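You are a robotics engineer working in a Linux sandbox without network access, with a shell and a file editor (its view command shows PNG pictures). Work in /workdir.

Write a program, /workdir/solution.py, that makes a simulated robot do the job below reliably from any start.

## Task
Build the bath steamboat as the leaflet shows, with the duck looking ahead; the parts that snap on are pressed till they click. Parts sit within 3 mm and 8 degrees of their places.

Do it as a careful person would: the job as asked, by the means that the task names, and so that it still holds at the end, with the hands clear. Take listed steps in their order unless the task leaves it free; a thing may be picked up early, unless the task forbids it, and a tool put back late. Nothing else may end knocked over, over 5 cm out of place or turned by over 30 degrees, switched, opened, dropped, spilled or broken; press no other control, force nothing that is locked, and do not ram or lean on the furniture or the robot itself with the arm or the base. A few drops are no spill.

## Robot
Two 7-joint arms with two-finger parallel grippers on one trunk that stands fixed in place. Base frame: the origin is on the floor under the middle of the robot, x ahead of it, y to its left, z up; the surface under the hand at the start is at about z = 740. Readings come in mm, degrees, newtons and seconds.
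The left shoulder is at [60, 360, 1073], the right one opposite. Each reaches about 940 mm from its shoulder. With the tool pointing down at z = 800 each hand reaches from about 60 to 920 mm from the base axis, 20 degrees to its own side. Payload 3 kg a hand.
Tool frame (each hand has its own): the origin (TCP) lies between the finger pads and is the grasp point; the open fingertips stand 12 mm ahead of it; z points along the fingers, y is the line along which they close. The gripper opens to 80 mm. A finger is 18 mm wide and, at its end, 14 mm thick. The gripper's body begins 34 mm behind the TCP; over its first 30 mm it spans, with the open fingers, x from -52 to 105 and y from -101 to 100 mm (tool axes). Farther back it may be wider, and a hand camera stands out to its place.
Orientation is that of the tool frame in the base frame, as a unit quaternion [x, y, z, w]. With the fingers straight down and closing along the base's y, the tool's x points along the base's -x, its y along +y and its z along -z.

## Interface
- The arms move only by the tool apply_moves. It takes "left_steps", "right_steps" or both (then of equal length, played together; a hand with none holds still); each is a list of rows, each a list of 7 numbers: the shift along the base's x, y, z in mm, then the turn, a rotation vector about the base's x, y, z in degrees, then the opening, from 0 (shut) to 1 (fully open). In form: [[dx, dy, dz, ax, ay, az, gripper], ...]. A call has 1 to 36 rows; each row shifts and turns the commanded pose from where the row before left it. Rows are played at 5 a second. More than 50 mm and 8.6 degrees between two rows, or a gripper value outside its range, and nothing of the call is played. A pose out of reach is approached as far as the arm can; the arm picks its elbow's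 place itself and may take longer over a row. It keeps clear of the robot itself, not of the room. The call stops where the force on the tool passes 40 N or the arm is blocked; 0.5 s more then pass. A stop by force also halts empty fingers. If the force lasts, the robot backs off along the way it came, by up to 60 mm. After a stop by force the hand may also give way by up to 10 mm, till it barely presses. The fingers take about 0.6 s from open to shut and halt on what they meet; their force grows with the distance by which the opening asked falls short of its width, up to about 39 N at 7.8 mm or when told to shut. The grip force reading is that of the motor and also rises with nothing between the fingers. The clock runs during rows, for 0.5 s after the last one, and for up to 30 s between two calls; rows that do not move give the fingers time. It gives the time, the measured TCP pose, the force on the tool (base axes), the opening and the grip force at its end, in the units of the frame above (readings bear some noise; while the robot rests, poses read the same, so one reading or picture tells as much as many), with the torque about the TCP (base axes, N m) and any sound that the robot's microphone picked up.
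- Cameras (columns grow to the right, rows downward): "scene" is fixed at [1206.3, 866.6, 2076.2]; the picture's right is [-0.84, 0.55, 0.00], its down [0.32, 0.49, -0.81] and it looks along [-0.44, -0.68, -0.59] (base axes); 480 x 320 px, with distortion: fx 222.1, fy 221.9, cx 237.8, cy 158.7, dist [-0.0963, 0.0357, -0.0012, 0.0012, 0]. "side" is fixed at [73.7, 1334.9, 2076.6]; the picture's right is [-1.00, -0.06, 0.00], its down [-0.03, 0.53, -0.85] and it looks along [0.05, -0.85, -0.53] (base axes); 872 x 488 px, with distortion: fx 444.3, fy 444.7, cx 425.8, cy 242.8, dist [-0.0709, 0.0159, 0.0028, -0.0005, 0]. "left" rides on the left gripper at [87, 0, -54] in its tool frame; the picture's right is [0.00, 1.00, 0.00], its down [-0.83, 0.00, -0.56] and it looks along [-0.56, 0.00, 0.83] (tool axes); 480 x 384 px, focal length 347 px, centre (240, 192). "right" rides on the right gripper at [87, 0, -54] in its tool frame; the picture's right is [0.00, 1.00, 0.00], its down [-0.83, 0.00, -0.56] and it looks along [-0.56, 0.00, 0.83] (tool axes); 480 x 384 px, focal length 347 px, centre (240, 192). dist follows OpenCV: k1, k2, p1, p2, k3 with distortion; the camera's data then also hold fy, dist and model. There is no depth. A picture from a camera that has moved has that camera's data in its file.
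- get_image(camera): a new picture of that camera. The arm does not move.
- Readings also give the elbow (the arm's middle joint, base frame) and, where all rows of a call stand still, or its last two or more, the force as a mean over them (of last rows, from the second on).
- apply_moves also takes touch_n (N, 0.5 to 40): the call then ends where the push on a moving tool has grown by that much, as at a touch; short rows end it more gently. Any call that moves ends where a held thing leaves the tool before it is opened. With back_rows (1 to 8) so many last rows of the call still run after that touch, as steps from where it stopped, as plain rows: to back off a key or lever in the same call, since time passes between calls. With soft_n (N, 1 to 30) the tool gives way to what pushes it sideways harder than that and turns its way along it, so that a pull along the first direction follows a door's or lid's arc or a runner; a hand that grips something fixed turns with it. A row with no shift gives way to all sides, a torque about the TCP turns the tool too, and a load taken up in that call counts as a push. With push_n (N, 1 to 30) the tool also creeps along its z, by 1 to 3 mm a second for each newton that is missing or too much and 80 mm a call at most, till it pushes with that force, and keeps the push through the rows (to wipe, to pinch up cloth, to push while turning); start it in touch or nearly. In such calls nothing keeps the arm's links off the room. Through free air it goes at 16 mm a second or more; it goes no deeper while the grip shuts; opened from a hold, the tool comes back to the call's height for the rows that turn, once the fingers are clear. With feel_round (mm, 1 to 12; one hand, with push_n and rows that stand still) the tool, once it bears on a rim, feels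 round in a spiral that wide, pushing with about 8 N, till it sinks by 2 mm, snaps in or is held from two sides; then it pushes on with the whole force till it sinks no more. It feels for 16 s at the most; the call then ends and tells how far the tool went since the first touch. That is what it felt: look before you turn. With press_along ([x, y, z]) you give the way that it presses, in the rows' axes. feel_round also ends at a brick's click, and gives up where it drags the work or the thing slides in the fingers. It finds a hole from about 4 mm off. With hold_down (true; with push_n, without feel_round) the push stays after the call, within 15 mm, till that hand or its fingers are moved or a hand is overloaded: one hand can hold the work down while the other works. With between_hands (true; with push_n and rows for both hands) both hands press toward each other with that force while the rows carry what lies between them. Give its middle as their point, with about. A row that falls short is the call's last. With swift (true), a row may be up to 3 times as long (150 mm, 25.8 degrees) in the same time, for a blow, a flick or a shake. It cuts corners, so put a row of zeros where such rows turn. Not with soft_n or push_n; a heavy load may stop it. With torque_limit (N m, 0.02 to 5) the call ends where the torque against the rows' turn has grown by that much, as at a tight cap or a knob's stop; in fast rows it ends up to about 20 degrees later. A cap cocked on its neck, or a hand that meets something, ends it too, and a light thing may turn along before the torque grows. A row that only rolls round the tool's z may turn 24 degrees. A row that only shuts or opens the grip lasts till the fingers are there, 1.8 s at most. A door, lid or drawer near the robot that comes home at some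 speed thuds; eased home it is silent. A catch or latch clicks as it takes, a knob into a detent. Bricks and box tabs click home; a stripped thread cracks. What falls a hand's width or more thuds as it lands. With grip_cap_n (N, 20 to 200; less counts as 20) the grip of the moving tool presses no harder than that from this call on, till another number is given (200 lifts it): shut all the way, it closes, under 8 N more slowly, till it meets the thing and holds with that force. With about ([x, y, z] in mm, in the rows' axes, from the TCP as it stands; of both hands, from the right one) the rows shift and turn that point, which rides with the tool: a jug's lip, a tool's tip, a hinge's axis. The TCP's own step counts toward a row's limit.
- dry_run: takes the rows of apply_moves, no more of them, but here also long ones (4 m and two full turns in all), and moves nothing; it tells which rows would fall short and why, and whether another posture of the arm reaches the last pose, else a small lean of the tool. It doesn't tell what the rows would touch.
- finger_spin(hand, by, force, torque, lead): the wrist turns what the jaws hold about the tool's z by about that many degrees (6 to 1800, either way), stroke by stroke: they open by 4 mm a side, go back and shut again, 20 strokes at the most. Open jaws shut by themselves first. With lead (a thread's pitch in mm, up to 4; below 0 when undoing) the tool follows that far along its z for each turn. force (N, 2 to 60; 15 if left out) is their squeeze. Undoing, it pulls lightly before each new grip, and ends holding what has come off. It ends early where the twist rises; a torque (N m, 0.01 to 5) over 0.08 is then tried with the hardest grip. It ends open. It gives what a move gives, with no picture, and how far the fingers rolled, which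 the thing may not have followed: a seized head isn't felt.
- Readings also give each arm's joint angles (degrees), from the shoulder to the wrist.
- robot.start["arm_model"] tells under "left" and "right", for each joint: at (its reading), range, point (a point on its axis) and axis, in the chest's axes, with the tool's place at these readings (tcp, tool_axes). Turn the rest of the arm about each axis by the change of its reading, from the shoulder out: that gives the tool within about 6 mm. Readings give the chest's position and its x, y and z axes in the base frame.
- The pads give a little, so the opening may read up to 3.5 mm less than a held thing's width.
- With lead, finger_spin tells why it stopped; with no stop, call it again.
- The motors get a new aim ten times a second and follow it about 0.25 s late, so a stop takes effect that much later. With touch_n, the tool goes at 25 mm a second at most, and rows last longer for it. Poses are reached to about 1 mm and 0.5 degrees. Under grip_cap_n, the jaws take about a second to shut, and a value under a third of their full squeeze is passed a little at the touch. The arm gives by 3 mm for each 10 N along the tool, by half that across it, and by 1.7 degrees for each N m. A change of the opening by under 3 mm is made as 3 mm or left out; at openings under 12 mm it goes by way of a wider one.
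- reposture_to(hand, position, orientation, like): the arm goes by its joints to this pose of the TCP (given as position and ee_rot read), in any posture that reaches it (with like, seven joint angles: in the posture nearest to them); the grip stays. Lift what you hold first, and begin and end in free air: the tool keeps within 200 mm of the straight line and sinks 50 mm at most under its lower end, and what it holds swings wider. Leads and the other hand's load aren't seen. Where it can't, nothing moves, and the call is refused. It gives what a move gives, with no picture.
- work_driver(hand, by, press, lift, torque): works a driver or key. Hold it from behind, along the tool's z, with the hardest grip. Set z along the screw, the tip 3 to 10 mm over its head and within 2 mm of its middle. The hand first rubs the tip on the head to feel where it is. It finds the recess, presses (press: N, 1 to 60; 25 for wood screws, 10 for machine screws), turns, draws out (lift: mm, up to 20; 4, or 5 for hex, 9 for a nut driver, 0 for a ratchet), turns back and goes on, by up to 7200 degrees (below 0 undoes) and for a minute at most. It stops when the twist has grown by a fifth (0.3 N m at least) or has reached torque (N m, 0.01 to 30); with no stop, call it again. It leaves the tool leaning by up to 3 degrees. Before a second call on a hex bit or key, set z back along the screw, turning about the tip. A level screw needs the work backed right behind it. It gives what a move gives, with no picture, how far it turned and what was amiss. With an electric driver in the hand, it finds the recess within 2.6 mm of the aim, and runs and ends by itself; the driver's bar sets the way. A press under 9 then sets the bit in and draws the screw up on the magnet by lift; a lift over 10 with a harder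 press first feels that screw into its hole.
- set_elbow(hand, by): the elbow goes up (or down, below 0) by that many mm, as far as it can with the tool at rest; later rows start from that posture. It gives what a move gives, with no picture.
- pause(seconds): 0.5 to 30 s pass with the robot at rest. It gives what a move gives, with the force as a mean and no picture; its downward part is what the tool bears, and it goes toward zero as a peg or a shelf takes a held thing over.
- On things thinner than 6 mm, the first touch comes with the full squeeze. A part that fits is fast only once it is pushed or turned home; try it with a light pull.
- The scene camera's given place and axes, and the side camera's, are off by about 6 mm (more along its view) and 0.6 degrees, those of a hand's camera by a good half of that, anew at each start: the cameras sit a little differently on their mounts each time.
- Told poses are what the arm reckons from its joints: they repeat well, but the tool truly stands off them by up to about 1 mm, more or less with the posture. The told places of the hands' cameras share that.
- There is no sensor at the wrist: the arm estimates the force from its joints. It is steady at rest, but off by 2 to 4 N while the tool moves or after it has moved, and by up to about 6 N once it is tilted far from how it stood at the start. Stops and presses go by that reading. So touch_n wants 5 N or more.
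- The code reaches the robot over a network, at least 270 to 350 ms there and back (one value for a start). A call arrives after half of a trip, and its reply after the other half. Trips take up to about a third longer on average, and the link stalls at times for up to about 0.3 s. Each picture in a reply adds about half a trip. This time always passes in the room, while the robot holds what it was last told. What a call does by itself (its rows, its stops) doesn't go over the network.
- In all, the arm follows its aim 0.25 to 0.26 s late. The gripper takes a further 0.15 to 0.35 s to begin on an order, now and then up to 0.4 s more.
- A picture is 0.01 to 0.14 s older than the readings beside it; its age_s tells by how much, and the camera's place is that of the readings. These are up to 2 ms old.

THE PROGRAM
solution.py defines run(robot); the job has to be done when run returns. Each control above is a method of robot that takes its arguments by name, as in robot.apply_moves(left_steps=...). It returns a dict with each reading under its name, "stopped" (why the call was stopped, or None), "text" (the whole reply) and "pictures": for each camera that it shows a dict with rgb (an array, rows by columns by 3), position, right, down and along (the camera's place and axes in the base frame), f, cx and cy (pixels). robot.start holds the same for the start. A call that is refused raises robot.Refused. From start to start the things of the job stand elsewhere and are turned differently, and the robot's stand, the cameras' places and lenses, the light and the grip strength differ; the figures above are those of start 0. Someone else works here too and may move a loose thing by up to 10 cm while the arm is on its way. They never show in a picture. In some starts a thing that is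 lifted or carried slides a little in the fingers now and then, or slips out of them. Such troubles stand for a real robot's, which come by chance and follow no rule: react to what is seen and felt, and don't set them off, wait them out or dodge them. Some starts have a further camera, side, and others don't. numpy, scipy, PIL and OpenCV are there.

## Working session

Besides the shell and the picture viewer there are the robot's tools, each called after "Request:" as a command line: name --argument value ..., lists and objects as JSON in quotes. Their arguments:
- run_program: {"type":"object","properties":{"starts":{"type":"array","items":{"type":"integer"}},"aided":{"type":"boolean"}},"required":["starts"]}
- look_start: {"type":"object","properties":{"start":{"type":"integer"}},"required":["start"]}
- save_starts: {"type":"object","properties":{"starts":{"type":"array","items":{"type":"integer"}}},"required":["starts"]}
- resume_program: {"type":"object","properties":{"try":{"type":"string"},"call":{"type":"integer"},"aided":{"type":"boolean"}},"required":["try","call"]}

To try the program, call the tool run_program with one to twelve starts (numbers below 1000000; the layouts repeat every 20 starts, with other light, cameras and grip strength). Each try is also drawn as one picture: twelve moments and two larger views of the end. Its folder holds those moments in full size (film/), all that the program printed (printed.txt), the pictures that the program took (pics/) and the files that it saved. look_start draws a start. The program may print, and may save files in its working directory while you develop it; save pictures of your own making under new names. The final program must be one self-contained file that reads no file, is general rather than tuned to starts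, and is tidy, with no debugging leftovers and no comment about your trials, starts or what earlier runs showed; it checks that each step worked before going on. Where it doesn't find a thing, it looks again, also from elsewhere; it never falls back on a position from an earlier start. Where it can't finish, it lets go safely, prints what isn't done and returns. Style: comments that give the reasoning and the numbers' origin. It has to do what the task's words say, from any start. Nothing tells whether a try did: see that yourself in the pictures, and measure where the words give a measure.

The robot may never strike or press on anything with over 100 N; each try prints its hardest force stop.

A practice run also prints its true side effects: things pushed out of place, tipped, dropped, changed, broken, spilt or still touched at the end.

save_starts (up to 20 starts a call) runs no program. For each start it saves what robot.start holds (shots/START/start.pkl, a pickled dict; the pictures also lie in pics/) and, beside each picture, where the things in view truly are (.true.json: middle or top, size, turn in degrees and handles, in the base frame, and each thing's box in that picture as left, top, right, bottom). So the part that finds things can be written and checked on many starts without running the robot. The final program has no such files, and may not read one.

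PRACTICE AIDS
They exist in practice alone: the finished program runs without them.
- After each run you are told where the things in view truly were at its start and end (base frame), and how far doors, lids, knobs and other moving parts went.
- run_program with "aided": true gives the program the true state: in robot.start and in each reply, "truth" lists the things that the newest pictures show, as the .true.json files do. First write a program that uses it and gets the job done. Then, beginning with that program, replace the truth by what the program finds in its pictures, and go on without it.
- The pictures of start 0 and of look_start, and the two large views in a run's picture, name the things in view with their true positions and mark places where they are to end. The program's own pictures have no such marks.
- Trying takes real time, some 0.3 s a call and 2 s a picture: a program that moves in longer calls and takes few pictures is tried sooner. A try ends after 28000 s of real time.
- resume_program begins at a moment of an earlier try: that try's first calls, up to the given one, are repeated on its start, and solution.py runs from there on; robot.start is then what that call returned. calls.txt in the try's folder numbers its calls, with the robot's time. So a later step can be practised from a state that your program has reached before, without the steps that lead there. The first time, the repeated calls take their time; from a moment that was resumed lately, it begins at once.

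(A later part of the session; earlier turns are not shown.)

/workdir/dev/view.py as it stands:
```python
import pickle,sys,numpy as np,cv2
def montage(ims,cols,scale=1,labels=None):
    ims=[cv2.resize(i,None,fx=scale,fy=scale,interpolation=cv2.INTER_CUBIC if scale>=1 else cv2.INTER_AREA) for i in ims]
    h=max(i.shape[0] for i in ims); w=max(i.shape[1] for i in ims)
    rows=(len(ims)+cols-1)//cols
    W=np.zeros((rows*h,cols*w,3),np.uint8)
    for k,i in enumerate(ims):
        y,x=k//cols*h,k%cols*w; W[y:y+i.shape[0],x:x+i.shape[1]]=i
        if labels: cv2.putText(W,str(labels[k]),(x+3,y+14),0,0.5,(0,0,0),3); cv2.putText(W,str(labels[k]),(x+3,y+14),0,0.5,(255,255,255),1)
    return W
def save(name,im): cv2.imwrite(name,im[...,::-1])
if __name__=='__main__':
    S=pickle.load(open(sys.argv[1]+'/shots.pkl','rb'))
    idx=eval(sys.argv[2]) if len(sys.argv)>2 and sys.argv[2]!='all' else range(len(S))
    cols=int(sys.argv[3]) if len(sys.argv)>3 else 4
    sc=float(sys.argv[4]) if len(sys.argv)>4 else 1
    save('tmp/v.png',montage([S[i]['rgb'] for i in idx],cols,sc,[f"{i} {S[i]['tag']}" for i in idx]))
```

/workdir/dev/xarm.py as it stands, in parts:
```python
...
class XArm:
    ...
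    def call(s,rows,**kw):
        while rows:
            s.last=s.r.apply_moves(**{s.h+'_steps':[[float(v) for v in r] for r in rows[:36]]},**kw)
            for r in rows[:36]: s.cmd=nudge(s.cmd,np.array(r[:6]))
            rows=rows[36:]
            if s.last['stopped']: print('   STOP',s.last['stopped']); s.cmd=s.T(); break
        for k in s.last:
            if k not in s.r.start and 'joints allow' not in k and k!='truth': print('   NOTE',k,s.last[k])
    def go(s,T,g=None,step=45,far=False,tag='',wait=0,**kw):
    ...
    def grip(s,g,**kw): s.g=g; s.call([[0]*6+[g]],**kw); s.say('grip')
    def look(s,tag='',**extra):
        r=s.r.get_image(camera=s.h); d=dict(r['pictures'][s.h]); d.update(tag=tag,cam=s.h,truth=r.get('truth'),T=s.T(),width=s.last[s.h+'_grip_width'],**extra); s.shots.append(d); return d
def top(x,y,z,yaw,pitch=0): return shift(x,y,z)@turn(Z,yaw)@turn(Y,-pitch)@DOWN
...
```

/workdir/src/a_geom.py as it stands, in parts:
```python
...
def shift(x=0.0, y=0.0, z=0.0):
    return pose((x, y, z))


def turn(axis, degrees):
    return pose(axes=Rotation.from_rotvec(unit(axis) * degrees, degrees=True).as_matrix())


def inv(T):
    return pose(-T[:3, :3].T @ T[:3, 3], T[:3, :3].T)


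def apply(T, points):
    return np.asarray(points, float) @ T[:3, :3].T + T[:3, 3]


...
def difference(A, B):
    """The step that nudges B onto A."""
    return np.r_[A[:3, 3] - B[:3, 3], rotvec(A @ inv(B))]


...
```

View /workdir/tmp/v.png

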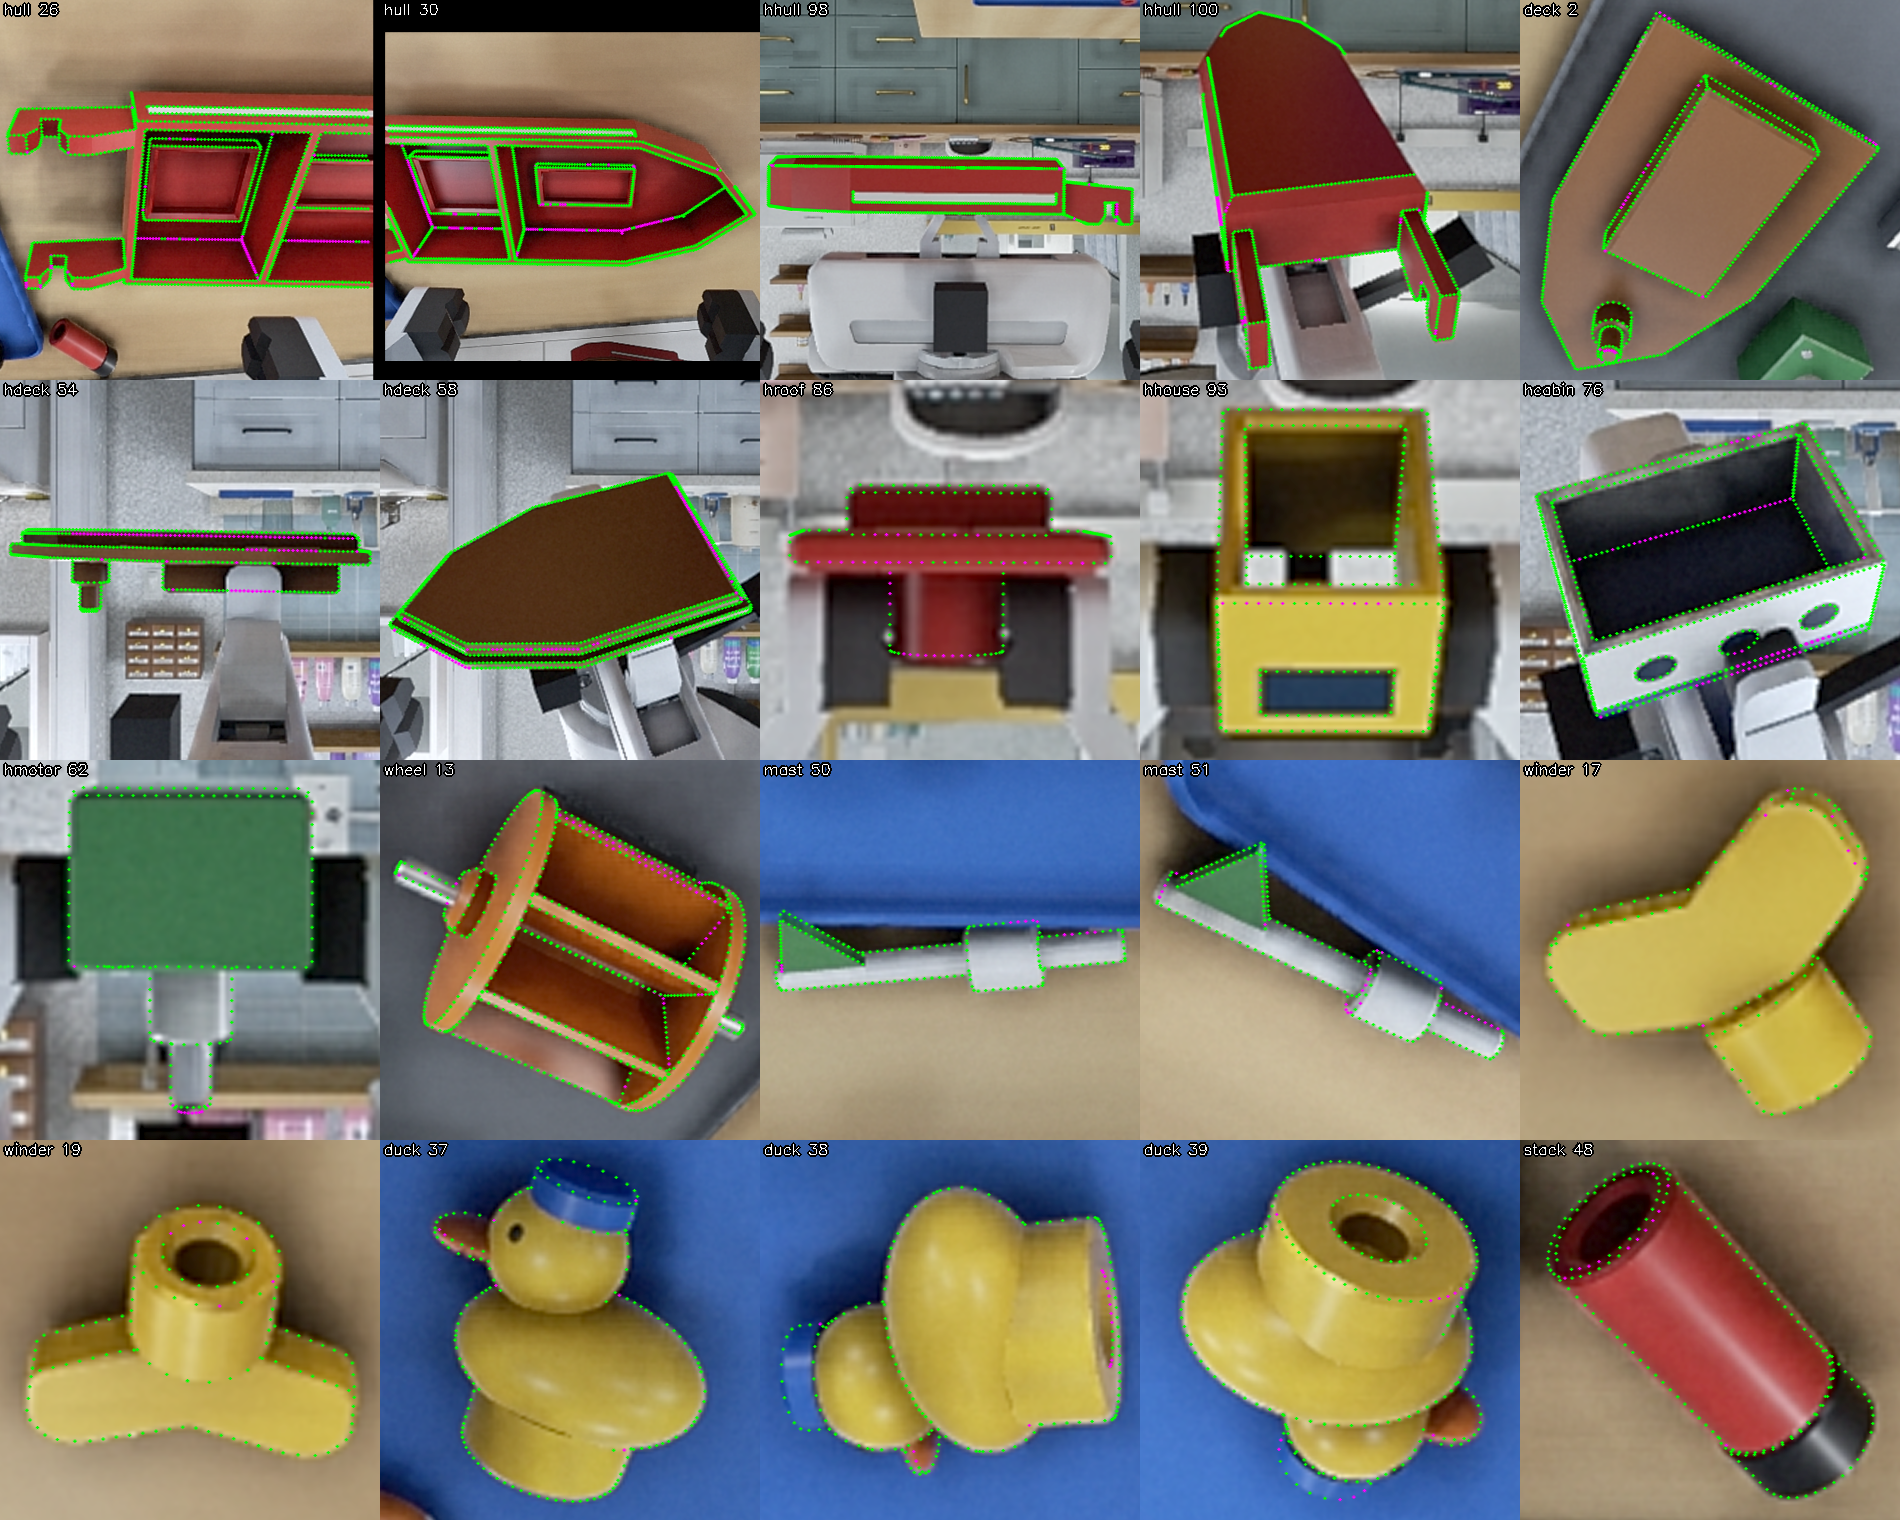

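```bash
cd /workdir
cat > dev/e5.py <<'EOF'
def run(robot):
    shots=[]; L=XArm(robot,'left',shots); R=XArm(robot,'right',shots)
    def exact(A,T,**kw):
        A.cmd=A.T(); A.go(T,wait=1,**kw)
    def truth(A,name):
        r=A.look('t '+name); 
        return {t['name']:t for t in r['truth']}
    R.go(top(450,-450,1000,0),far=True)
    H=shift(740,-13,740)@turn(Z,79)
    jobs=[(L,'motor',shift(710,285,744)@turn(Z,-90),top(0,0,20,0),48,shift(-44,0,6)@turn(Z,180),10),
      (L,'ballast',shift(710,370,744)@turn(Z,-90),top(0,0,15,0),34,shift(29,0,6)@turn(Z,180),8),
      (L,'wheel',shift(780,374,770)@turn(Z,-90),top(0,0,19,0),62,shift(-106,0,30)@turn(Z,180),16),
      (L,'deck',shift(637,302,744)@turn(Z,-90),top(-20,0,23.5,0),56,shift(52,0,28),9),
      (R,'ring',shift(740,-267,744)@turn(Z,9),top(0,0,13.5,0),50,shift(87,0,38)@turn(Z,0),24),
      (L,'cabin',shift(790,227,744)@turn(Z,-76),top(0,0,24,0),62,shift(24,0,38),14),
      (R,'house',shift(554,-249,740)@turn(Z,16),top(0,0,24,0),50,shift(42,0,68),10),
      (R,'roof',shift(752,-348,744)@turn(Z,127-180),top(0,0,23,0),34,shift(42,0,90),9)]
    prev=L
    for A,name,P,G,w,S,depth in jobs:
        print('=====',name)
        if A is not prev: prev.cmd=prev.T(); prev.go(top(450,450*(1 if prev is L else -1),1000,0),far=True)
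        prev=A
        if name in('deck','cabin'): pass
        T=P@G; A.cmd=A.T(); A.go(shift(z=130)@T,g=w/80,far=True,tag=name); exact(A,shift(z=40)@T); exact(A,T,step=20); A.grip(0); 
        got=A.T(); A.go(shift(z=130)@T)
        G=inv(P)@got; G[1,3]=0
        T=H@S@G; A.cmd=A.T(); A.go(shift(z=90)@T,far=True); exact(A,shift(z=depth+6)@T); exact(A,shift(z=depth+3)@T); tr=truth(A,name)
        print({k:(v['centre'],v['yaw'],v['tilt']) for k,v in tr.items() if name[:4] in k or 'hull' in k})
        A.cmd=A.T(); A.go(shift(z=-3)@T,step=3,touch_n=6); f0=None
        for k in range(14):
            A.call([[0,0,-1,0,0,0,0],[0]*7]); F=A.last[A.h+'_wrist_force']
            print('  d',difference(A.T(),T),'F',F,{k:v for k,v in A.last.items() if 'sound' in k or 'heard' in k})
            if F[2]>(30 if name!='wheel' else 12): break
        print(A.last['text'][-400:])
        A.cmd=A.T(); A.go(shift(z=.5)@T); A.grip(min(w,A.last[A.h+'_grip_width']+10)/80); A.go(shift(z=90)@T); tr=truth(A,name+' done')
        for k,v in tr.items():
            if name[:4] in k or 'hull' in k: print(k,v['centre'],v['yaw'],v['tilt'],'in hull',apply(inv(H),v['centre']))
        v=tr['boat hull']; H=shift(v['centre'][0],v['centre'][1],740)@turn(Z,v['yaw'])
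    pickle.dump(shots,open('shots.pkl','wb'))
EOF
cat src/a_geom.py src/c_see.py src/d_arm.py dev/xarm.py dev/e5.py > solution.py
```

```text
(no output)
```

Request:
run_program --starts '[0]' --aided true

```text
start 0: the program ran to its end; ended at 352 s after 228 calls; force stops 1, the hardest at 40 N; side effects: none; picture: runs/007_start0/film.png
truly, at the start (base frame, mm): boat hull middle [740.0, -13.0, 760.0], turned 79.0 degrees; ballast bar middle [710.0, 370.0, 752.0], turned -90.0 degrees; clockwork motor middle [710.0, 285.0, 767.0], turned -90.0 degrees; paddle wheel middle [780.0, 374.0, 770.0], turned -90.0 degrees; flag mast middle [854.0, -368.0, 750.0], turned 14.0 degrees; life ring middle [740.0, -267.0, 749.0], turned 9.0 degrees; wing winder middle [598.0, 97.0, 746.0], turned -55.0 degrees; boat deck middle [637.0, 302.0, 759.0], turned -90.0 degrees; boat cabin middle [790.0, 227.0, 764.0], turned -76.0 degrees; smokestack middle [846.0, -130.0, 749.0], turned -148.0 degrees; smokestack middle [838.0, -204.0, 753.0], turned -6.0 degrees; wheelhouse middle [554.0, -249.0, 754.0], turned 16.0 degrees; wheelhouse roof middle [752.0, -348.0, 756.0], turned 127.0 degrees; duck captain middle [679.0, -297.0, 756.0], turned -46.0 degrees; boat tray middle [715.0, -285.0, 749.0], turned -90.0 degrees; boat fittings tray middle [715.0, 305.0, 746.0], turned -90.0 degrees
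truly, at the end (base frame, mm): boat hull middle [741.0, -15.0, 760.0], turned 79.0 degrees; ballast bar middle [711.0, 370.0, 752.0], turned -91.0 degrees; clockwork motor middle [733.0, -58.0, 769.0], turned -101.0 degrees; paddle wheel middle [759.0, 412.0, 770.0], turned -98.0 degrees; life ring middle [755.0, 75.0, 796.0], turned 43.0 degrees; wing winder middle [598.0, 97.0, 746.0], turned -55.0 degrees; boat deck middle [751.0, 36.0, 785.0], turned 79.0 degrees; boat cabin middle [746.0, 9.0, 800.0], turned 79.0 degrees; smokestack middle [846.0, -130.0, 749.0], turned -148.0 degrees; wheelhouse middle [749.0, 27.0, 823.0], turned 79.0 degrees; wheelhouse roof middle [749.0, 27.0, 843.0], turned -101.0 degrees; duck captain middle [679.0, -297.0, 756.0], turned -46.0 degrees; steamboat leaflet middle [995.0, -13.0, 873.0], turned -91.0 degrees; boat fittings tray middle [715.0, 305.0, 746.0], turned -90.0 degrees; boat tray middle [715.0, -285.0, 749.0], turned -90.0 degrees
0.15  0.18 -0.25] F [1.3, -0.2, 5.8] {}
   NOTE stops so far 1, the hardest at 40 N
  d [ 0.65 -0.02  3.6  -0.07  0.09 -0.25] F [1.7, 0.4, 7.0] {}
   NOTE stops so far 1, the hardest at 40 N
  d [ 0.65  0.48  3.6  -0.16  0.02 -0.32] F [1.9, -0.5, 8.9] {}
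   NOTE stops so far 1, the hardest at 40 N
  d [ 0.85  0.38  3.5  -0.16  0.02 -0.25] F [1.6, 0.3, 10.3] {}
   NOTE stops so far 1, the hardest at 40 N
  d [ 0.75  0.58  3.5  -0.09 -0.07 -0.25] F [2.1, -0.2, 11.3] {}
   NOTE stops so far 1, the hardest at 40 N
  d [ 1.15  0.58  3.5  -0.09 -0.07 -0.25] F [0.9, -0.6, 13.0] {}
   NOTE stops so far 1, the hardest at 40 N
  d [ 1.15  0.68  3.5  -0.09 -0.07 -0.32] F [1.1, -1.2, 14.4] {}
   NOTE stops so far 1, the hardest at 40 N
  d [ 1.25  0.88  3.4  -0.1  -0.23 -0.32] F [0.6, -1.7, 16.0] {}
   NOTE stops so far 1, the hardest at 40 N
  d [ 1.05  0.68  3.4  -0.02 -0.16 -0.25] F [1.8, -0.6, 16.7] {}
   NOTE heard snap
   NOTE stops so far 1, the hardest at 40 N
  d [ 0.75  0.58  2.3  -0.25 -0.06 -0.32] F [-0.8, -2.7, 17.9] {'heard': 'snap'}
   NOTE stops so far 1, the hardest at 40 N
  d [ 0.85  0.68  2.3  -0.09 -0.07 -0.32] F [-1.0, -2.8, 19.3] {}
   NOTE stops so far 1, the hardest at 40 N
  d [ 0.95  0.68  2.3  -0.09 -0.07 -0.32] F [-1.4, -2.9, 20.9] {}
]
right_ft_torque: [0.02, 0.41, -0.1]
right_grip_width: 15.1
right_grip_force: 38.6
right_joint angles: [25.7, 63.1, 7.1, 51.2, -7.1, 66.1, -47.0]
right_elbow: [342.8, -212.0, 1143.1]
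right joints allow a turn about the tool's z of: [180.0, -170.0]
chest position: [-0.7, -0.1, 1073.0]
chest axes: [[1.0, 0.0, 0.0006], [0.0, 1.0, 0.0001], [-0.0006, -0.0001, 1.0]]
stops so far: 1, the hardest at 40 N
   NOTE heard snap, pop
   NOTE stops so far 1, the hardest at 40 N
r  at [749.   26.9 854.4] err [ 0.95  0.48  0.8  -0.02 -0.16 -0.32] q [ 26  63   7  52  -7  66 -47] F [0.6, -0.8, 20.3] w 15.1 38.7 t 347.4
   NOTE left_mean force [1.02, 0.47, 0.0]
   NOTE right_mean force [1.69, 0.24, 0.36]
   NOTE heard snap
   NOTE stops so far 1, the hardest at 40 N
r grip at [748.7  26.8 854.5] err [ 0.65  0.38  0.9   0.07 -0.09 -0.25] q [ 26  63   7  52  -7  66 -47] F [1.7, 0.5, 0.2] w 25.2 0.1 t 349.6
   NOTE stops so far 1, the hardest at 40 N
r  at [747.  26. 930.] err [ -1.05  -0.42 -13.1    0.     0.     0.32] q [ 25  57   8  52  -7  72 -48] F [1.0, 0.2, -0.4] w 25.2 0.1 t 350.9
boat hull [741.0, -15.0, 760.0] 79.0 0 in hull [ 0.19 -0.98 20.  ]
wheelhouse roof [749.0, 27.0, 843.0] -101.0 0 in hull [ 42.95  -0.82 103.  ]
```

```bash
cd /workdir && grep -v "stops so far\|mean force\|^chest\|_elbow\|joint angles\|joints allow\|ft_torque\|grip_force\|grip_width" runs/007_start0/printed.txt | sed 's/ q \[[^]]*\]//' | cut -c1-150 | awk '/^  d/{n++; if(n%2==0 && $0!~/heard/) next} {print}' | head -190
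```

```text
r  at [ 450.  -450.4 1000.4] err [ 0.   -0.4   0.4  -0.11 -0.11  0.23] F [0.6, 0.4, 0.4] w 79.9 0.0 t 2.1
===== motor
l motor at [709.5 284.6 893.3] err [-0.5  -0.4  -0.7   0.16  0.   -0.  ] F [0.4, -0.4, 0.2] w 48.1 0.1 t 6.4
l  at [709.9 285.1 804. ] err [-0.1   0.1   0.    0.08  0.08  0.16] F [-0.5, 1.6, -0.2] w 48.1 0.1 t 7.8
l  at [710.4 284.6 765.9] err [ 0.4  -0.4   1.9   0.24  0.24  0.08] F [-1.0, 0.5, 5.5] w 48.1 0.2 t 9.4
l grip at [710.  284.5 765.9] err [ 0.   -0.5   1.9  -0.    0.32  0.08] F [-0.5, 0.4, 5.0] w 31.1 39.0 t 11.4
l  at [710.  285.  894.6] err [ 0.    0.    0.6  -0.08  0.24  0.08] F [0.4, -0.1, -0.4] w 31.1 38.9 t 13.0
l  at [732.1 -55.9 857.3] err [ 0.59  0.78 -0.6  -0.31 -0.38 -0.2 ] F [0.6, -0.3, -0.2] w 31.1 39.1 t 16.3
l  at [730.9 -57.7 783.6] err [-0.61 -1.02 -0.3  -0.03  0.   -0.2 ] F [1.6, 1.6, 0.8] w 31.1 39.2 t 18.5
l  at [731.5 -56.8 781.2] err [-0.01 -0.12  0.3  -0.03  0.    0.37] F [0.2, -0.3, 1.1] w 31.1 38.9 t 19.7
{'boat hull': ([740.0, -13.0, 760.0], 79.0, 0), 'clockwork motor': ([731.0, -56.0, 782.0], -101.0, 0)}
   STOP stopped in row 6 (left hand): the force on the tool changed by as much as was asked; the commanded pose now lies on the row's line, as far alo
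   NOTE stopped in row 6 (left hand) the force on the tool changed by as much as was asked; the commanded pose now lies on the row's line, as far alon
l  at [732.4 -56.8 768. ] err [ 0.89 -0.12  3.1  -0.03  0.   -0.2 ] F [1.1, -0.2, 3.1] w 31.1 38.8 t 22.6
  d [ 0.69 -0.02  0.   -0.03  0.   -0.12] F [0.5, 0.0, 3.6] {}
  d [ 0.99 -0.22  0.   -0.05 -0.16 -0.12] F [1.8, -0.3, 5.3] {}
  d [ 0.99 -0.32  0.   -0.12 -0.07 -0.11] F [-0.4, -0.3, 8.9] {}
  d [ 1.59 -0.82 -0.1  -0.12 -0.07 -0.11] F [-0.8, 1.0, 11.4] {}
  d [ 1.59 -0.82 -0.1  -0.12 -0.07 -0.2 ] F [-0.5, -0.5, 13.0] {}
  d [ 2.39 -1.22 -0.1  -0.14 -0.23 -0.2 ] F [-1.3, 2.2, 15.8] {}
  d [ 3.19 -1.52 -0.2   0.1  -0.33 -0.12] F [-3.8, 5.9, 22.5] {}
0]
right_wrist_force: [1.0, 0.5, -0.1]
l  at [731.7 -56.9 767.3] err [ 0.19 -0.22 -1.1  -0.24 -0.46 -0.2 ] F [4.1, 0.7, 18.5] w 31.1 38.5 t 41.3
l grip at [731.  -57.  767.2] err [-0.51 -0.32 -1.2  -0.15 -0.39 -0.2 ] F [1.7, -0.2, -0.5] w 41.2 0.0 t 43.2
l  at [728.5 -55.3 844.3] err [ -3.01   1.38 -13.6    0.41   0.37   0.37] F [0.4, 0.5, -1.5] w 41.2 0.2 t 44.5
boat hull [739.0, -13.0, 760.0] 79.0 0 in hull [-0.19  0.98 20.  ]
clockwork motor [730.0, -57.0, 769.0] -101.0 0 in hull [-45.1    1.42  29.  ]
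===== ballast
l ballast at [709.  370.  889.8] err [-1.    0.    0.8  -0.41 -0.24 -0.32] F [0.6, -0.6, 0.6] w 34.2 0.0 t 47.9
l  at [710.8 370.4 797.9] err [ 0.8   0.4  -1.1   0.41  0.24  0.16] F [1.0, 0.9, -0.3] w 34.2 0.0 t 49.5
l  at [713.2 369.  771.8] err [ 3.2  -1.   12.8   0.08 -2.51 -0.16] F [-4.4, -1.3, 22.7] w 33.1 0.0 t 50.9
   STOP stopped in row 1 (left hand): the force on the tool passed its limit at 40 N (the readings are from after the stop); the commanded pose is now
   NOTE stopped in row 1 (left hand) the force on the tool passed its limit at 40 N (the readings are from after the stop); the commanded pose is now 
l grip at [711.7 368.7 768.1] err [0. 0. 0. 0. 0. 0.] F [-0.4, 1.0, 4.4] w 19.3 39.7 t 52.3
l  at [709.7 370.7 889. ] err [-0.3   0.7   0.   -0.08 -0.4  -0.08] F [1.0, 0.3, -1.3] w 0.0 28.3 t 53.8
l  at [744.   13.3 860.6] err [-0.29 -0.89  0.5   0.17  0.15  0.53] F [0.1, 1.3, 0.2] w 0.0 27.8 t 56.2
l  at [744.7  14.5 783. ] err [ 0.41  0.31 -1.1  -0.01 -0.16 -0.61] F [0.9, -0.2, -0.3] w 0.0 28.0 t 57.6
l  at [743.9  13.4 781.1] err [-0.39 -0.79  0.   -0.01 -0.16 -0.04] F [1.9, 1.0, 0.0] w 0.0 27.9 t 58.9
{'boat hull': ([739.0, -13.0, 760.0], 79.0, 0), 'ballast bar': ([711.0, 370.0, 752.0], -91.0, 0)}
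l  at [745.4  14.9 767.8] err [1.11 0.71 0.7  0.18 0.15 0.21] F [0.5, 1.1, 1.4] w 0.0 27.5 t 61.2
  d [ 0.81  0.71 -3.7   0.18  0.15  0.21] F [0.0, 0.4, 0.9] {}
  d [ 0.91  1.01 -5.2   0.18  0.15  0.21] F [1.3, -0.4, 1.5] {}
  d [ 0.91  1.01 -5.4   0.19  0.31  0.21] F [0.3, 0.3, 5.3] {}
  d [ 1.21  0.81 -5.6   0.19  0.31  0.21] F [-0.8, 0.8, 8.5] {}
  d [ 1.51  0.61 -6.    0.09  0.07  0.21] F [1.1, 1.8, 11.0] {}
  d [ 1.61  0.51 -6.    0.18  0.15  0.21] F [0.1, 2.3, 12.8] {}
  d [ 1.61  0.51 -6.2   0.01  0.16  0.21] F [-3.0, 2.2, 16.6] {}
, -0.4]
l  at [744.7  14.4 764.5] err [ 0.41  0.21 -6.1   0.09  0.07  0.28] F [4.6, 1.0, 6.1] w 0.0 28.6 t 79.5
l grip at [744.6  14.4 764.9] err [ 0.31  0.21 -5.7   0.19  0.31  0.21] F [1.4, 0.5, 0.5] w 10.1 0.1 t 81.6
l  at [742.7  14.5 849.8] err [ -1.59   0.31 -10.3    0.19   0.31   0.28] F [1.5, -0.4, -1.0] w 10.1 0.1 t 82.8
boat hull [738.0, -14.0, 760.0] 79.0 0 in hull [-1.17  0.79 20.  ]
ballast bar [711.0, 370.0, 752.0] -91.0 0 in hull [370.62 100.57  12.  ]
===== wheel
l wheel at [780.  373.1 919.8] err [ 0.   -0.9   0.8  -0.49 -0.   -0.16] F [1.0, -0.3, -0.9] w 62.5 0.0 t 86.0
l  at [779.9 374.6 828.2] err [-0.1   0.6  -0.8   0.08 -0.24 -0.16] F [1.0, 0.3, -0.2] w 62.5 0.1 t 87.6
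l  at [779.8 373.8 788.5] err [-0.2  -0.2  -0.5   0.08 -0.08  0.32] F [1.3, 0.5, 0.8] w 62.5 0.2 t 89.2
l grip at [780.  373.8 789.2] err [ 0.   -0.2   0.2   0.08 -0.08  0.32] F [1.0, 0.1, -0.4] w 0.0 30.4 t 91.0
l  at [780. 374. 919.] err [ 0.    0.    0.    0.08 -0.08  0.32] F [1.8, 0.9, -1.4] w 0.0 30.0 t 92.4
   unreachable 5.880929293428085
   NOTE left hand out of reach, approached as far as the arm can row 12 (row 12: the arm is stretched; short by 11.0 mm and 0.0 degrees)
l  at [ 717.7 -106.4  879.8] err [-0.04 11.85  0.6  -0.14  0.18  0.37] F [1.1, 0.1, -1.0] w 0.0 31.2 t 95.8
   NOTE left hand out of reach, approached as far as the arm can row 1 (row 1: the arm is stretched; short by 12.0 mm and 0.0 degrees)
l  at [ 716.7 -109.6  857.2] err [-1.04  8.65 46.    0.01  0.01  0.21] F [0.4, -0.2, -0.1] w 0.0 30.0 t 97.2
   NOTE left hand out of reach, approached as far as the arm can row 1 (row 1: the arm is stretched; short by 13.0 mm and 0.0 degrees)
l  at [ 715.2 -110.8  845. ] err [-2.54  7.45 36.8   0.08 -0.08  0.13] F [0.7, 0.2, 1.0] w 0.0 29.9 t 98.4
{'boat hull': ([738.0, -14.0, 760.0], 79.0, 0), 'paddle wheel': ([759.0, 412.0, 770.0], -98.0, 90), 'wheelhouse': ([554.0, -249.0, 754.0], 16.0, 0), '
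   NOTE left hand out of reach, approached as far as the arm can row 9 (row 9: the arm is stretched; short by 4.0 mm and 0.0 degrees)
l  at [ 713.8 -112.7  822. ] err [-3.94  5.55 35.8  -0.09 -0.23  0.13] F [0.5, 0.2, -0.5] w 0.0 30.3 t 101.5
  d [-3.94  5.65 32.   -0.01 -0.15  0.13] F [0.1, -0.6, 0.7] {}
  d [-3.64  6.25 30.3  -0.09 -0.23  0.13] F [1.3, 0.4, -0.2] {}
  d [-3.64  6.35 28.1  -0.09 -0.23  0.13] F [1.7, -0.3, 1.2] {}
  d [-3.64  6.25 26.3  -0.09 -0.23  0.13] F [2.0, 0.2, 0.5] {}
  d [-4.34  5.75 23.7  -0.18 -0.3   0.13] F [1.4, 0.6, 1.4] {}
  d [-3.94  5.85 21.9  -0.09 -0.23  0.13] F [0.4, 0.0, 0.7] {}
  d [-4.54  6.15 19.8  -0.09 -0.23  0.13] F [0.9, 0.5, 0.6] {}
[-0.6, 0.6, 1.3]
   NOTE left hand out of reach, approached as far as the arm can row 1 (row 1: the arm is stretched; short by 19.0 mm and 0.0 degrees)
l  at [ 713.5 -112.2  807.1] err [-4.24  6.05 17.4  -0.18 -0.3   0.13] F [1.0, 0.1, 0.3] w 0.0 30.5 t 120.0
l grip at [ 713.4 -112.1  807. ] err [-4.34  6.15 17.3  -0.18 -0.3   0.13] F [1.0, 0.0, 0.2] w 10.1 0.1 t 121.4
l  at [ 713.2 -112.3  896.3] err [-4.54  5.95 17.1  -0.18 -0.3   0.13] F [-0.3, -0.6, -1.0] w 10.1 0.1 t 122.6
boat hull [738.0, -14.0, 760.0] 79.0 0 in hull [-0.  0. 20.]
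paddle wheel [759.0, 412.0, 770.0] -98.0 90 in hull [422.18  60.67  30.  ]
wheelhouse [554.0, -249.0, 754.0] 16.0 0 in hull [-265.79  135.78   14.  ]
wheelhouse roof [752.0, -348.0, 756.0] 127.0 0 in hull [-325.19  -77.47   16.  ]
===== deck
l deck at [637.3 322.4 898.3] err [ 0.3   0.4   0.8  -0.16 -0.   -0.08] F [0.5, -1.1, -0.5] w 56.2 0.0 t 127.1
l  at [637.4 322.6 806.9] err [ 0.4   0.6  -0.6  -0.    0.16 -0.16] F [0.3, 0.1, -0.1] w 56.2 0.0 t 128.7
l  at [636.7 321.4 768.1] err [-0.3  -0.6   0.6  -0.    0.16 -0.16] F [1.2, 0.7, 1.5] w 56.2 0.1 t 130.2
l grip at [636.2 321.6 768.2] err [-0.8  -0.4   0.7   0.    0.   -0.16] F [1.1, 1.6, 0.4] w 38.2 38.9 t 131.9
l  at [636.1 321.4 897.3] err [-0.9  -0.6  -0.2   0.08 -0.24 -0.16] F [1.8, -0.2, -1.0] w 38.2 38.8 t 133.3
l  at [745.   18.3 881.6] err [ 0.82  0.5  -0.6  -0.09 -0.07 -0.12] F [0.4, 1.1, -0.5] w 38.2 39.6 t 140.8
l  at [744.8  17.9 806.9] err [ 0.62  0.1  -0.3  -0.09 -0.07  0.29] F [0.2, -0.7, -0.6] w 38.2 38.5 t 142.2
l  at [743.8  18.  804.3] err [-0.38  0.2   0.1  -0.16  0.02  0.29] F [1.1, 0.3, 0.1] w 38.2 39.0 t 143.5
{'boat hull': ([738.0, -14.0, 760.0], 79.0, 0), 'boat deck': ([748.0, 38.0, 796.0], 79.0, 0)}
   STOP stopped in row 6 (left hand): the force on the tool changed by as much as was asked; the commanded pose now lies on the row's line, as far alo
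   NOTE stopped in row 6 (left hand) the force on the tool changed by as much as was asked; the commanded pose now lies on the row's line, as far alon
l  at [744.5  17.2 794.5] err [ 0.32 -0.6   5.3   0.09  0.07 -0.12] F [0.7, 0.7, 0.7] w 38.2 38.8 t 145.9
  d [ 0.52 -0.7   2.2   0.    0.   -0.03] F [0.2, 1.3, 2.1] {}
  d [ 0.62 -0.8   2.   -0.02 -0.16 -0.12] F [-1.4, 1.1, 6.8] {}
  d [ 0.62 -0.8   2.   -0.02 -0.16 -0.12] F [-0.5, 1.1, 9.4] {}
  d [ 0.82 -0.8   1.9  -0.02 -0.16 -0.03] F [-2.8, 1.8, 13.3] {}
  d [ 1.12 -0.8   1.9  -0.02 -0.16 -0.03] F [-2.6, 2.1, 15.1] {}
  d [ 1.42 -0.9   1.8  -0.02 -0.16 -0.03] F [-4.4, 2.6, 18.5] {}
   NOTE heard snap
  d [ 1.72 -1.3   1.   -0.02 -0.16 -0.12] F [-1.3, 1.3, 19.5] {'heard': 'snap'}
.5, 0.9]
l  at [745.9  16.5 793.2] err [ 1.72 -1.3   0.5  -0.02 -0.16 -0.12] F [2.8, -0.9, 21.1] w 38.2 39.0 t 164.5
l grip at [745.6  16.9 793.1] err [ 1.42 -0.9   0.4  -0.02 -0.16 -0.12] F [0.5, 0.1, 0.5] w 48.1 0.1 t 166.5
l  at [742.6  19.3 869.7] err [ -1.58   1.5  -12.5    0.27   0.22  -0.12] F [0.1, -0.2, -0.5] w 48.1 0.0 t 167.8
boat hull [739.0, -15.0, 760.0] 79.0 0 in hull [-0.79 -1.17 20.  ]
boat deck [749.0, 36.0, 785.0] 79.0 0 in hull [51.18 -1.26 45.  ]
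===== ring
l  at [448.5 449.5 999.3] err [-1.5  -0.5  -0.7   0.11 -0.11  0.  ] F [1.1, 0.0, -0.3] w 48.1 0.0 t 172.9
r ring at [ 740.1 -266.8  887. ] err [ 0.1   0.2  -0.5  -0.37  0.32 -0.4 ] F [1.0, -0.1, 0.3] w 50.0 0.1 t 175.7
r  at [ 740.1 -267.7  797. ] err [ 0.1  -0.7  -0.5   0.12 -0.11  0.4 ] F [-0.1, -1.0, -0.6] w 50.0 0.0 t 177.2
r  at [ 739.9 -266.8  757.1] err [-0.1   0.2  -0.4   0.12 -0.11 -0.05] F [-0.3, -0.8, -0.9] w 50.0 0.1 t 178.7
r grip at [ 739.9 -266.7  757.3] err [-0.1   0.3  -0.2   0.12 -0.11 -0.05] F [-0.4, -0.6, -0.8] w 34.9 38.8 t 180.6
r  at [ 739.5 -267.   886.6] err [-0.5   0.   -0.9   0.11  0.01 -0.05] F [1.9, -0.9, -1.3] w 34.9 38.7 t 182.0
   unreachable 10.67287504620334
   NOTE right hand out of reach, approached as far as the arm can row 11 (row 11: the arm is stretched; short by 19.0 mm and 4.0 degrees)
r  at [754.6  52.9 882.5] err [ -0.99 -17.45   1.2    0.27  -0.03  -4.06] F [1.4, -1.2, -0.1] w 34.9 39.5 t 185.3
   NOTE right hand out of reach, approached as far as the arm can row 1 (row 1: the arm is stretched; short by 22.0 mm and 1.0 degrees)
r  at [752.9  54.4 872.1] err [ -2.69 -15.95  50.8    0.18  -0.11  -3.08] F [0.4, 0.0, 0.5] w 34.9 39.5 t 186.7
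   NOTE right hand out of reach, approached as far as the arm can row 1 (row 1: the arm is stretched; short by 19.0 mm and 1.0 degrees)
r  at [752.4  56.3 863.4] err [ -3.19 -14.05  45.1    0.11  -0.02  -2.59] F [0.1, 0.6, -0.2] w 34.9 39.0 t 187.8
{'boat hull': ([739.0, -15.0, 760.0], 79.0, 0), 'life ring': ([752.0, 56.0, 855.0], 76.0, 0)}
   NOTE right hand out of reach, approached as far as the arm can row 8 (row 8: the arm is stretched; short by 4.0 mm and 0.0 degrees)
r  at [751.6  58.9 842.8] err [ -3.99 -11.45  54.5   -0.1   -0.49  -2.02] F [1.5, 0.0, 0.1] w 34.9 39.2 t 190.7
  d [ -4.39 -11.85  50.6   -0.1   -0.49  -2.02] F [1.8, -0.7, -0.6] {}
  d [ -4.39 -11.85  48.4   -0.09  -0.33  -2.02] F [1.4, -0.1, 0.0] {}
  d [ -4.89 -11.65  46.6   -0.03  -0.58  -2.02] F [1.5, -0.1, -0.1] {}
  d [ -4.79 -11.45  44.6   -0.17  -0.4   -2.02] F [1.7, -0.2, 0.3] {}
  d [ -4.49 -11.65  42.4   -0.17  -0.4   -2.02] F [1.8, 0.0, 0.2] {}
  d [ -4.69 -11.85  40.3   -0.1   -0.49  -2.02] F [1.8, 0.8, 0.2] {}
  d [ -4.79 -12.15  39.1   -0.09  -0.33  -2.02] F [1.9, -0.5, 0.3] {}
1.8, -0.4, 0.0]
   NOTE right hand out of reach, approached as far as the arm can row 1 (row 1: the arm is stretched; short by 39.0 mm and 2.0 degrees)
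r  at [750.8  58.3 827.7] err [ -4.79 -12.05  35.9   -0.01  -0.42  -2.02] F [1.7, -0.6, 0.1] w 34.9 38.6 t 209.1
r grip at [750.7  58.3 827.7] err [ -4.89 -12.05  35.9   -0.09  -0.33  -2.02] F [1.9, -0.7, 0.3] w 45.0 0.0 t 210.8
r  at [750.3  58.7 917.5] err [ -5.29 -11.65  36.2    0.22  -0.52  -2.02] F [2.4, 0.0, -0.8] w 45.0 0.0 t 212.0
boat hull [739.0, -15.0, 760.0] 79.0 0 in hull [ 0.  0. 20.]
life ring [754.0, 75.0, 796.0] 42.0 50 in hull [91.21  2.45 56.  ]
===== cabin
r  at [ 449.8 -449.6  999.2] err [-0.2   0.4  -0.8   0.23  0.11  0.23] F [1.3, -0.4, 0.4] w 45.0 0.1 t 217.8
l cabin at [790.6 226.8 897.4] err [ 0.6  -0.2  -0.6   0.03  0.41 -0.19] F [1.0, 1.5, 0.7] w 62.1 0.1 t 221.2
l  at [790.9 226.9 808.2] err [ 0.9  -0.1   0.2   0.06 -0.48 -0.03] F [0.4, 0.1, 0.5] w 62.1 0.0 t 222.6
l  at [789.6 227.1 768.3] err [-0.4   0.1   0.3  -0.09  0.07 -0.03] F [0.9, 0.7, 1.3] w 62.1 0.0 t 224.3
l grip at [789.6 227.1 768.3] err [-0.4   0.1   0.3  -0.09  0.07 -0.03] F [0.6, 0.8, 1.2] w 46.1 39.0 t 226.2
l  at [789.7 226.9 898.4] err [-0.3  -0.1   0.4  -0.09  0.07 -0.03] F [0.9, 0.1, 0.0] w 46.1 39.0 t 227.8
l  at [744.7   8.6 892.3] err [ 1.16  0.23  0.   -0.05  0.1  -0.09] F [0.8, 0.3, 0.0] w 46.1 39.1 t 234.6
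l  at [743.2   8.  821.6] err [-0.34 -0.37 -0.7  -0.07 -0.06  0.48] F [1.4, -0.4, 0.4] w 46.1 39.0 t 236.1
l  at [743.5   8.4 819.6] err [-0.04  0.03  0.3  -0.07 -0.06 -0.  ] F [0.6, 0.3, 0.9] w 46.1 39.0 t 237.4
{'boat hull': ([739.0, -15.0, 760.0], 79.0, 0), 'boat cabin': ([743.0, 9.0, 816.0], 79.0, 0)}
   STOP stopped in row 7 (left hand): the force on the tool changed by as much as was asked; the commanded pose now lies on the row's line, as far alo
   NOTE stopped in row 7 (left hand) the force on the tool changed by as much as was asked; the commanded pose now lies on the row's line, as far alon
l  at [743.9   8.3 804.4] err [ 0.36 -0.07  5.1  -0.05  0.1  -0.  ] F [1.2, -1.1, 2.4] w 46.1 38.7 t 240.2
  d [ 0.36 -0.27  2.   -0.05  0.1  -0.  ] F [1.3, -1.2, 4.4] {}
  d [ 0.66 -0.47  1.9  -0.05  0.1  -0.09] F [0.5, -0.6, 8.0] {}
  d [ 0.66 -0.57  1.8  -0.07 -0.06 -0.09] F [-0.8, -0.5, 10.5] {}
  d [ 0.66 -0.57  1.8  -0.07 -0.06 -0.09] F [-0.2, -0.7, 13.5] {}
  d [ 0.56 -0.97  1.6  -0.07 -0.06 -0.16] F [-2.0, 0.3, 16.8] {}
   NOTE heard snap
  d [ 0.76 -0.67  0.7  -0.05  0.1  -0.09] F [-3.8, 2.5, 19.8] {'heard': 'snap'}
  d [ 0.96 -0.77  0.7  -0.14  0.03 -0.09] F [-4.3, 2.7, 22.6] {}
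7]
l  at [744.6   7.5 803. ] err [ 1.06 -0.87  0.2  -0.14  0.03 -0.09] F [-1.8, 1.3, 23.2] w 46.1 38.9 t 258.6
l grip at [744.4   7.7 803. ] err [ 0.86 -0.67  0.2  -0.14  0.03 -0.  ] F [0.4, -0.6, 0.8] w 56.0 0.1 t 261.1
l  at [742.5   9.4 879. ] err [ -1.04   1.03 -13.3    0.33  -0.18  -0.09] F [1.7, 0.1, 0.2] w 56.0 0.0 t 262.3
boat hull [740.0, -15.0, 760.0] 79.0 0 in hull [ 0.19 -0.98 20.  ]
boat cabin [744.0, 9.0, 800.0] 79.0 0 in hull [24.51 -0.33 60.  ]
===== house
l  at [ 450.5  450.3 1000.2] err [0.5  0.3  0.2  0.   0.34 0.  ] F [1.6, -0.5, -0.1] w 56.0 0.1 t 267.4
r house at [ 554.9 -250.4  894.2] err [ 0.9  -1.4   0.2  -0.23 -0.03  0.1 ] F [-0.2, 0.6, -0.4] w 50.0 0.1 t 270.2
r  at [ 553.9 -247.2  804. ] err [-0.1   1.8   0.    0.24 -0.08  0.1 ] F [-0.6, -0.1, 0.0] w 50.0 0.0 t 272.6
r  at [ 554.1 -249.4  764.3] err [ 0.1  -0.4   0.3  -0.16  0.32  0.1 ] F [1.2, 0.6, 0.0] w 50.0 0.1 t 274.2
r grip at [ 554.  -249.5  764.1] err [ 0.   -0.5   0.1  -0.16  0.32  0.1 ] F [1.5, 0.5, -0.2] w 33.1 38.7 t 275.8
r  at [ 553.8 -249.   893.8] err [-0.2   0.   -0.2  -0.27  0.31  0.1 ] F [0.1, -0.9, -0.4] w 33.1 39.2 t 277.3
r  at [747.7  24.9 922.7] err [-0.29 -1.19  0.6   0.27 -0.08 -0.22] F [0.4, 0.3, 1.7] w 33.1 39.2 t 281.1
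r  at [747.7  26.4 847. ] err [-0.29  0.31 -1.1  -0.12  0.04 -0.29] F [0.9, 0.6, 0.2] w 33.1 38.4 t 282.5
r  at [747.6  26.5 845.9] err [-0.39  0.41  0.8  -0.03  0.12  0.19] F [-0.3, -0.4, 0.0] w 33.1 38.7 t 283.8
{'boat hull': ([740.0, -15.0, 760.0], 79.0, 0), 'wheelhouse': ([748.0, 26.0, 836.0], 79.0, 0)}
   STOP stopped in row 5 (right hand): the force on the tool changed by as much as was asked; the commanded pose now lies on the row's line, as far al
   NOTE stopped in row 5 (right hand) the force on the tool changed by as much as was asked; the commanded pose now lies on the row's line, as far alo
r  at [748.5  26.3 838.9] err [ 0.51  0.21  9.8  -0.03  0.12  0.19] F [2.8, -1.6, 0.9] w 33.1 39.1 t 286.1
  d [ 0.21  0.01  6.   -0.03  0.12  0.19] F [3.1, -1.2, 1.8] {}
  d [-0.09 -0.09  3.7  -0.03  0.12  0.19] F [2.1, -0.1, 2.4] {}
  d [ 0.21 -0.19  2.5  -0.05 -0.04  0.19] F [1.5, 0.5, 4.0] {}
  d [ 0.31 -0.09  2.4  -0.05 -0.04  0.19] F [0.9, 0.3, 7.0] {}
```

```bash
cd /workdir && python dev/view.py runs/007_start0 all 4 0.8
```

```text
(no output)
```

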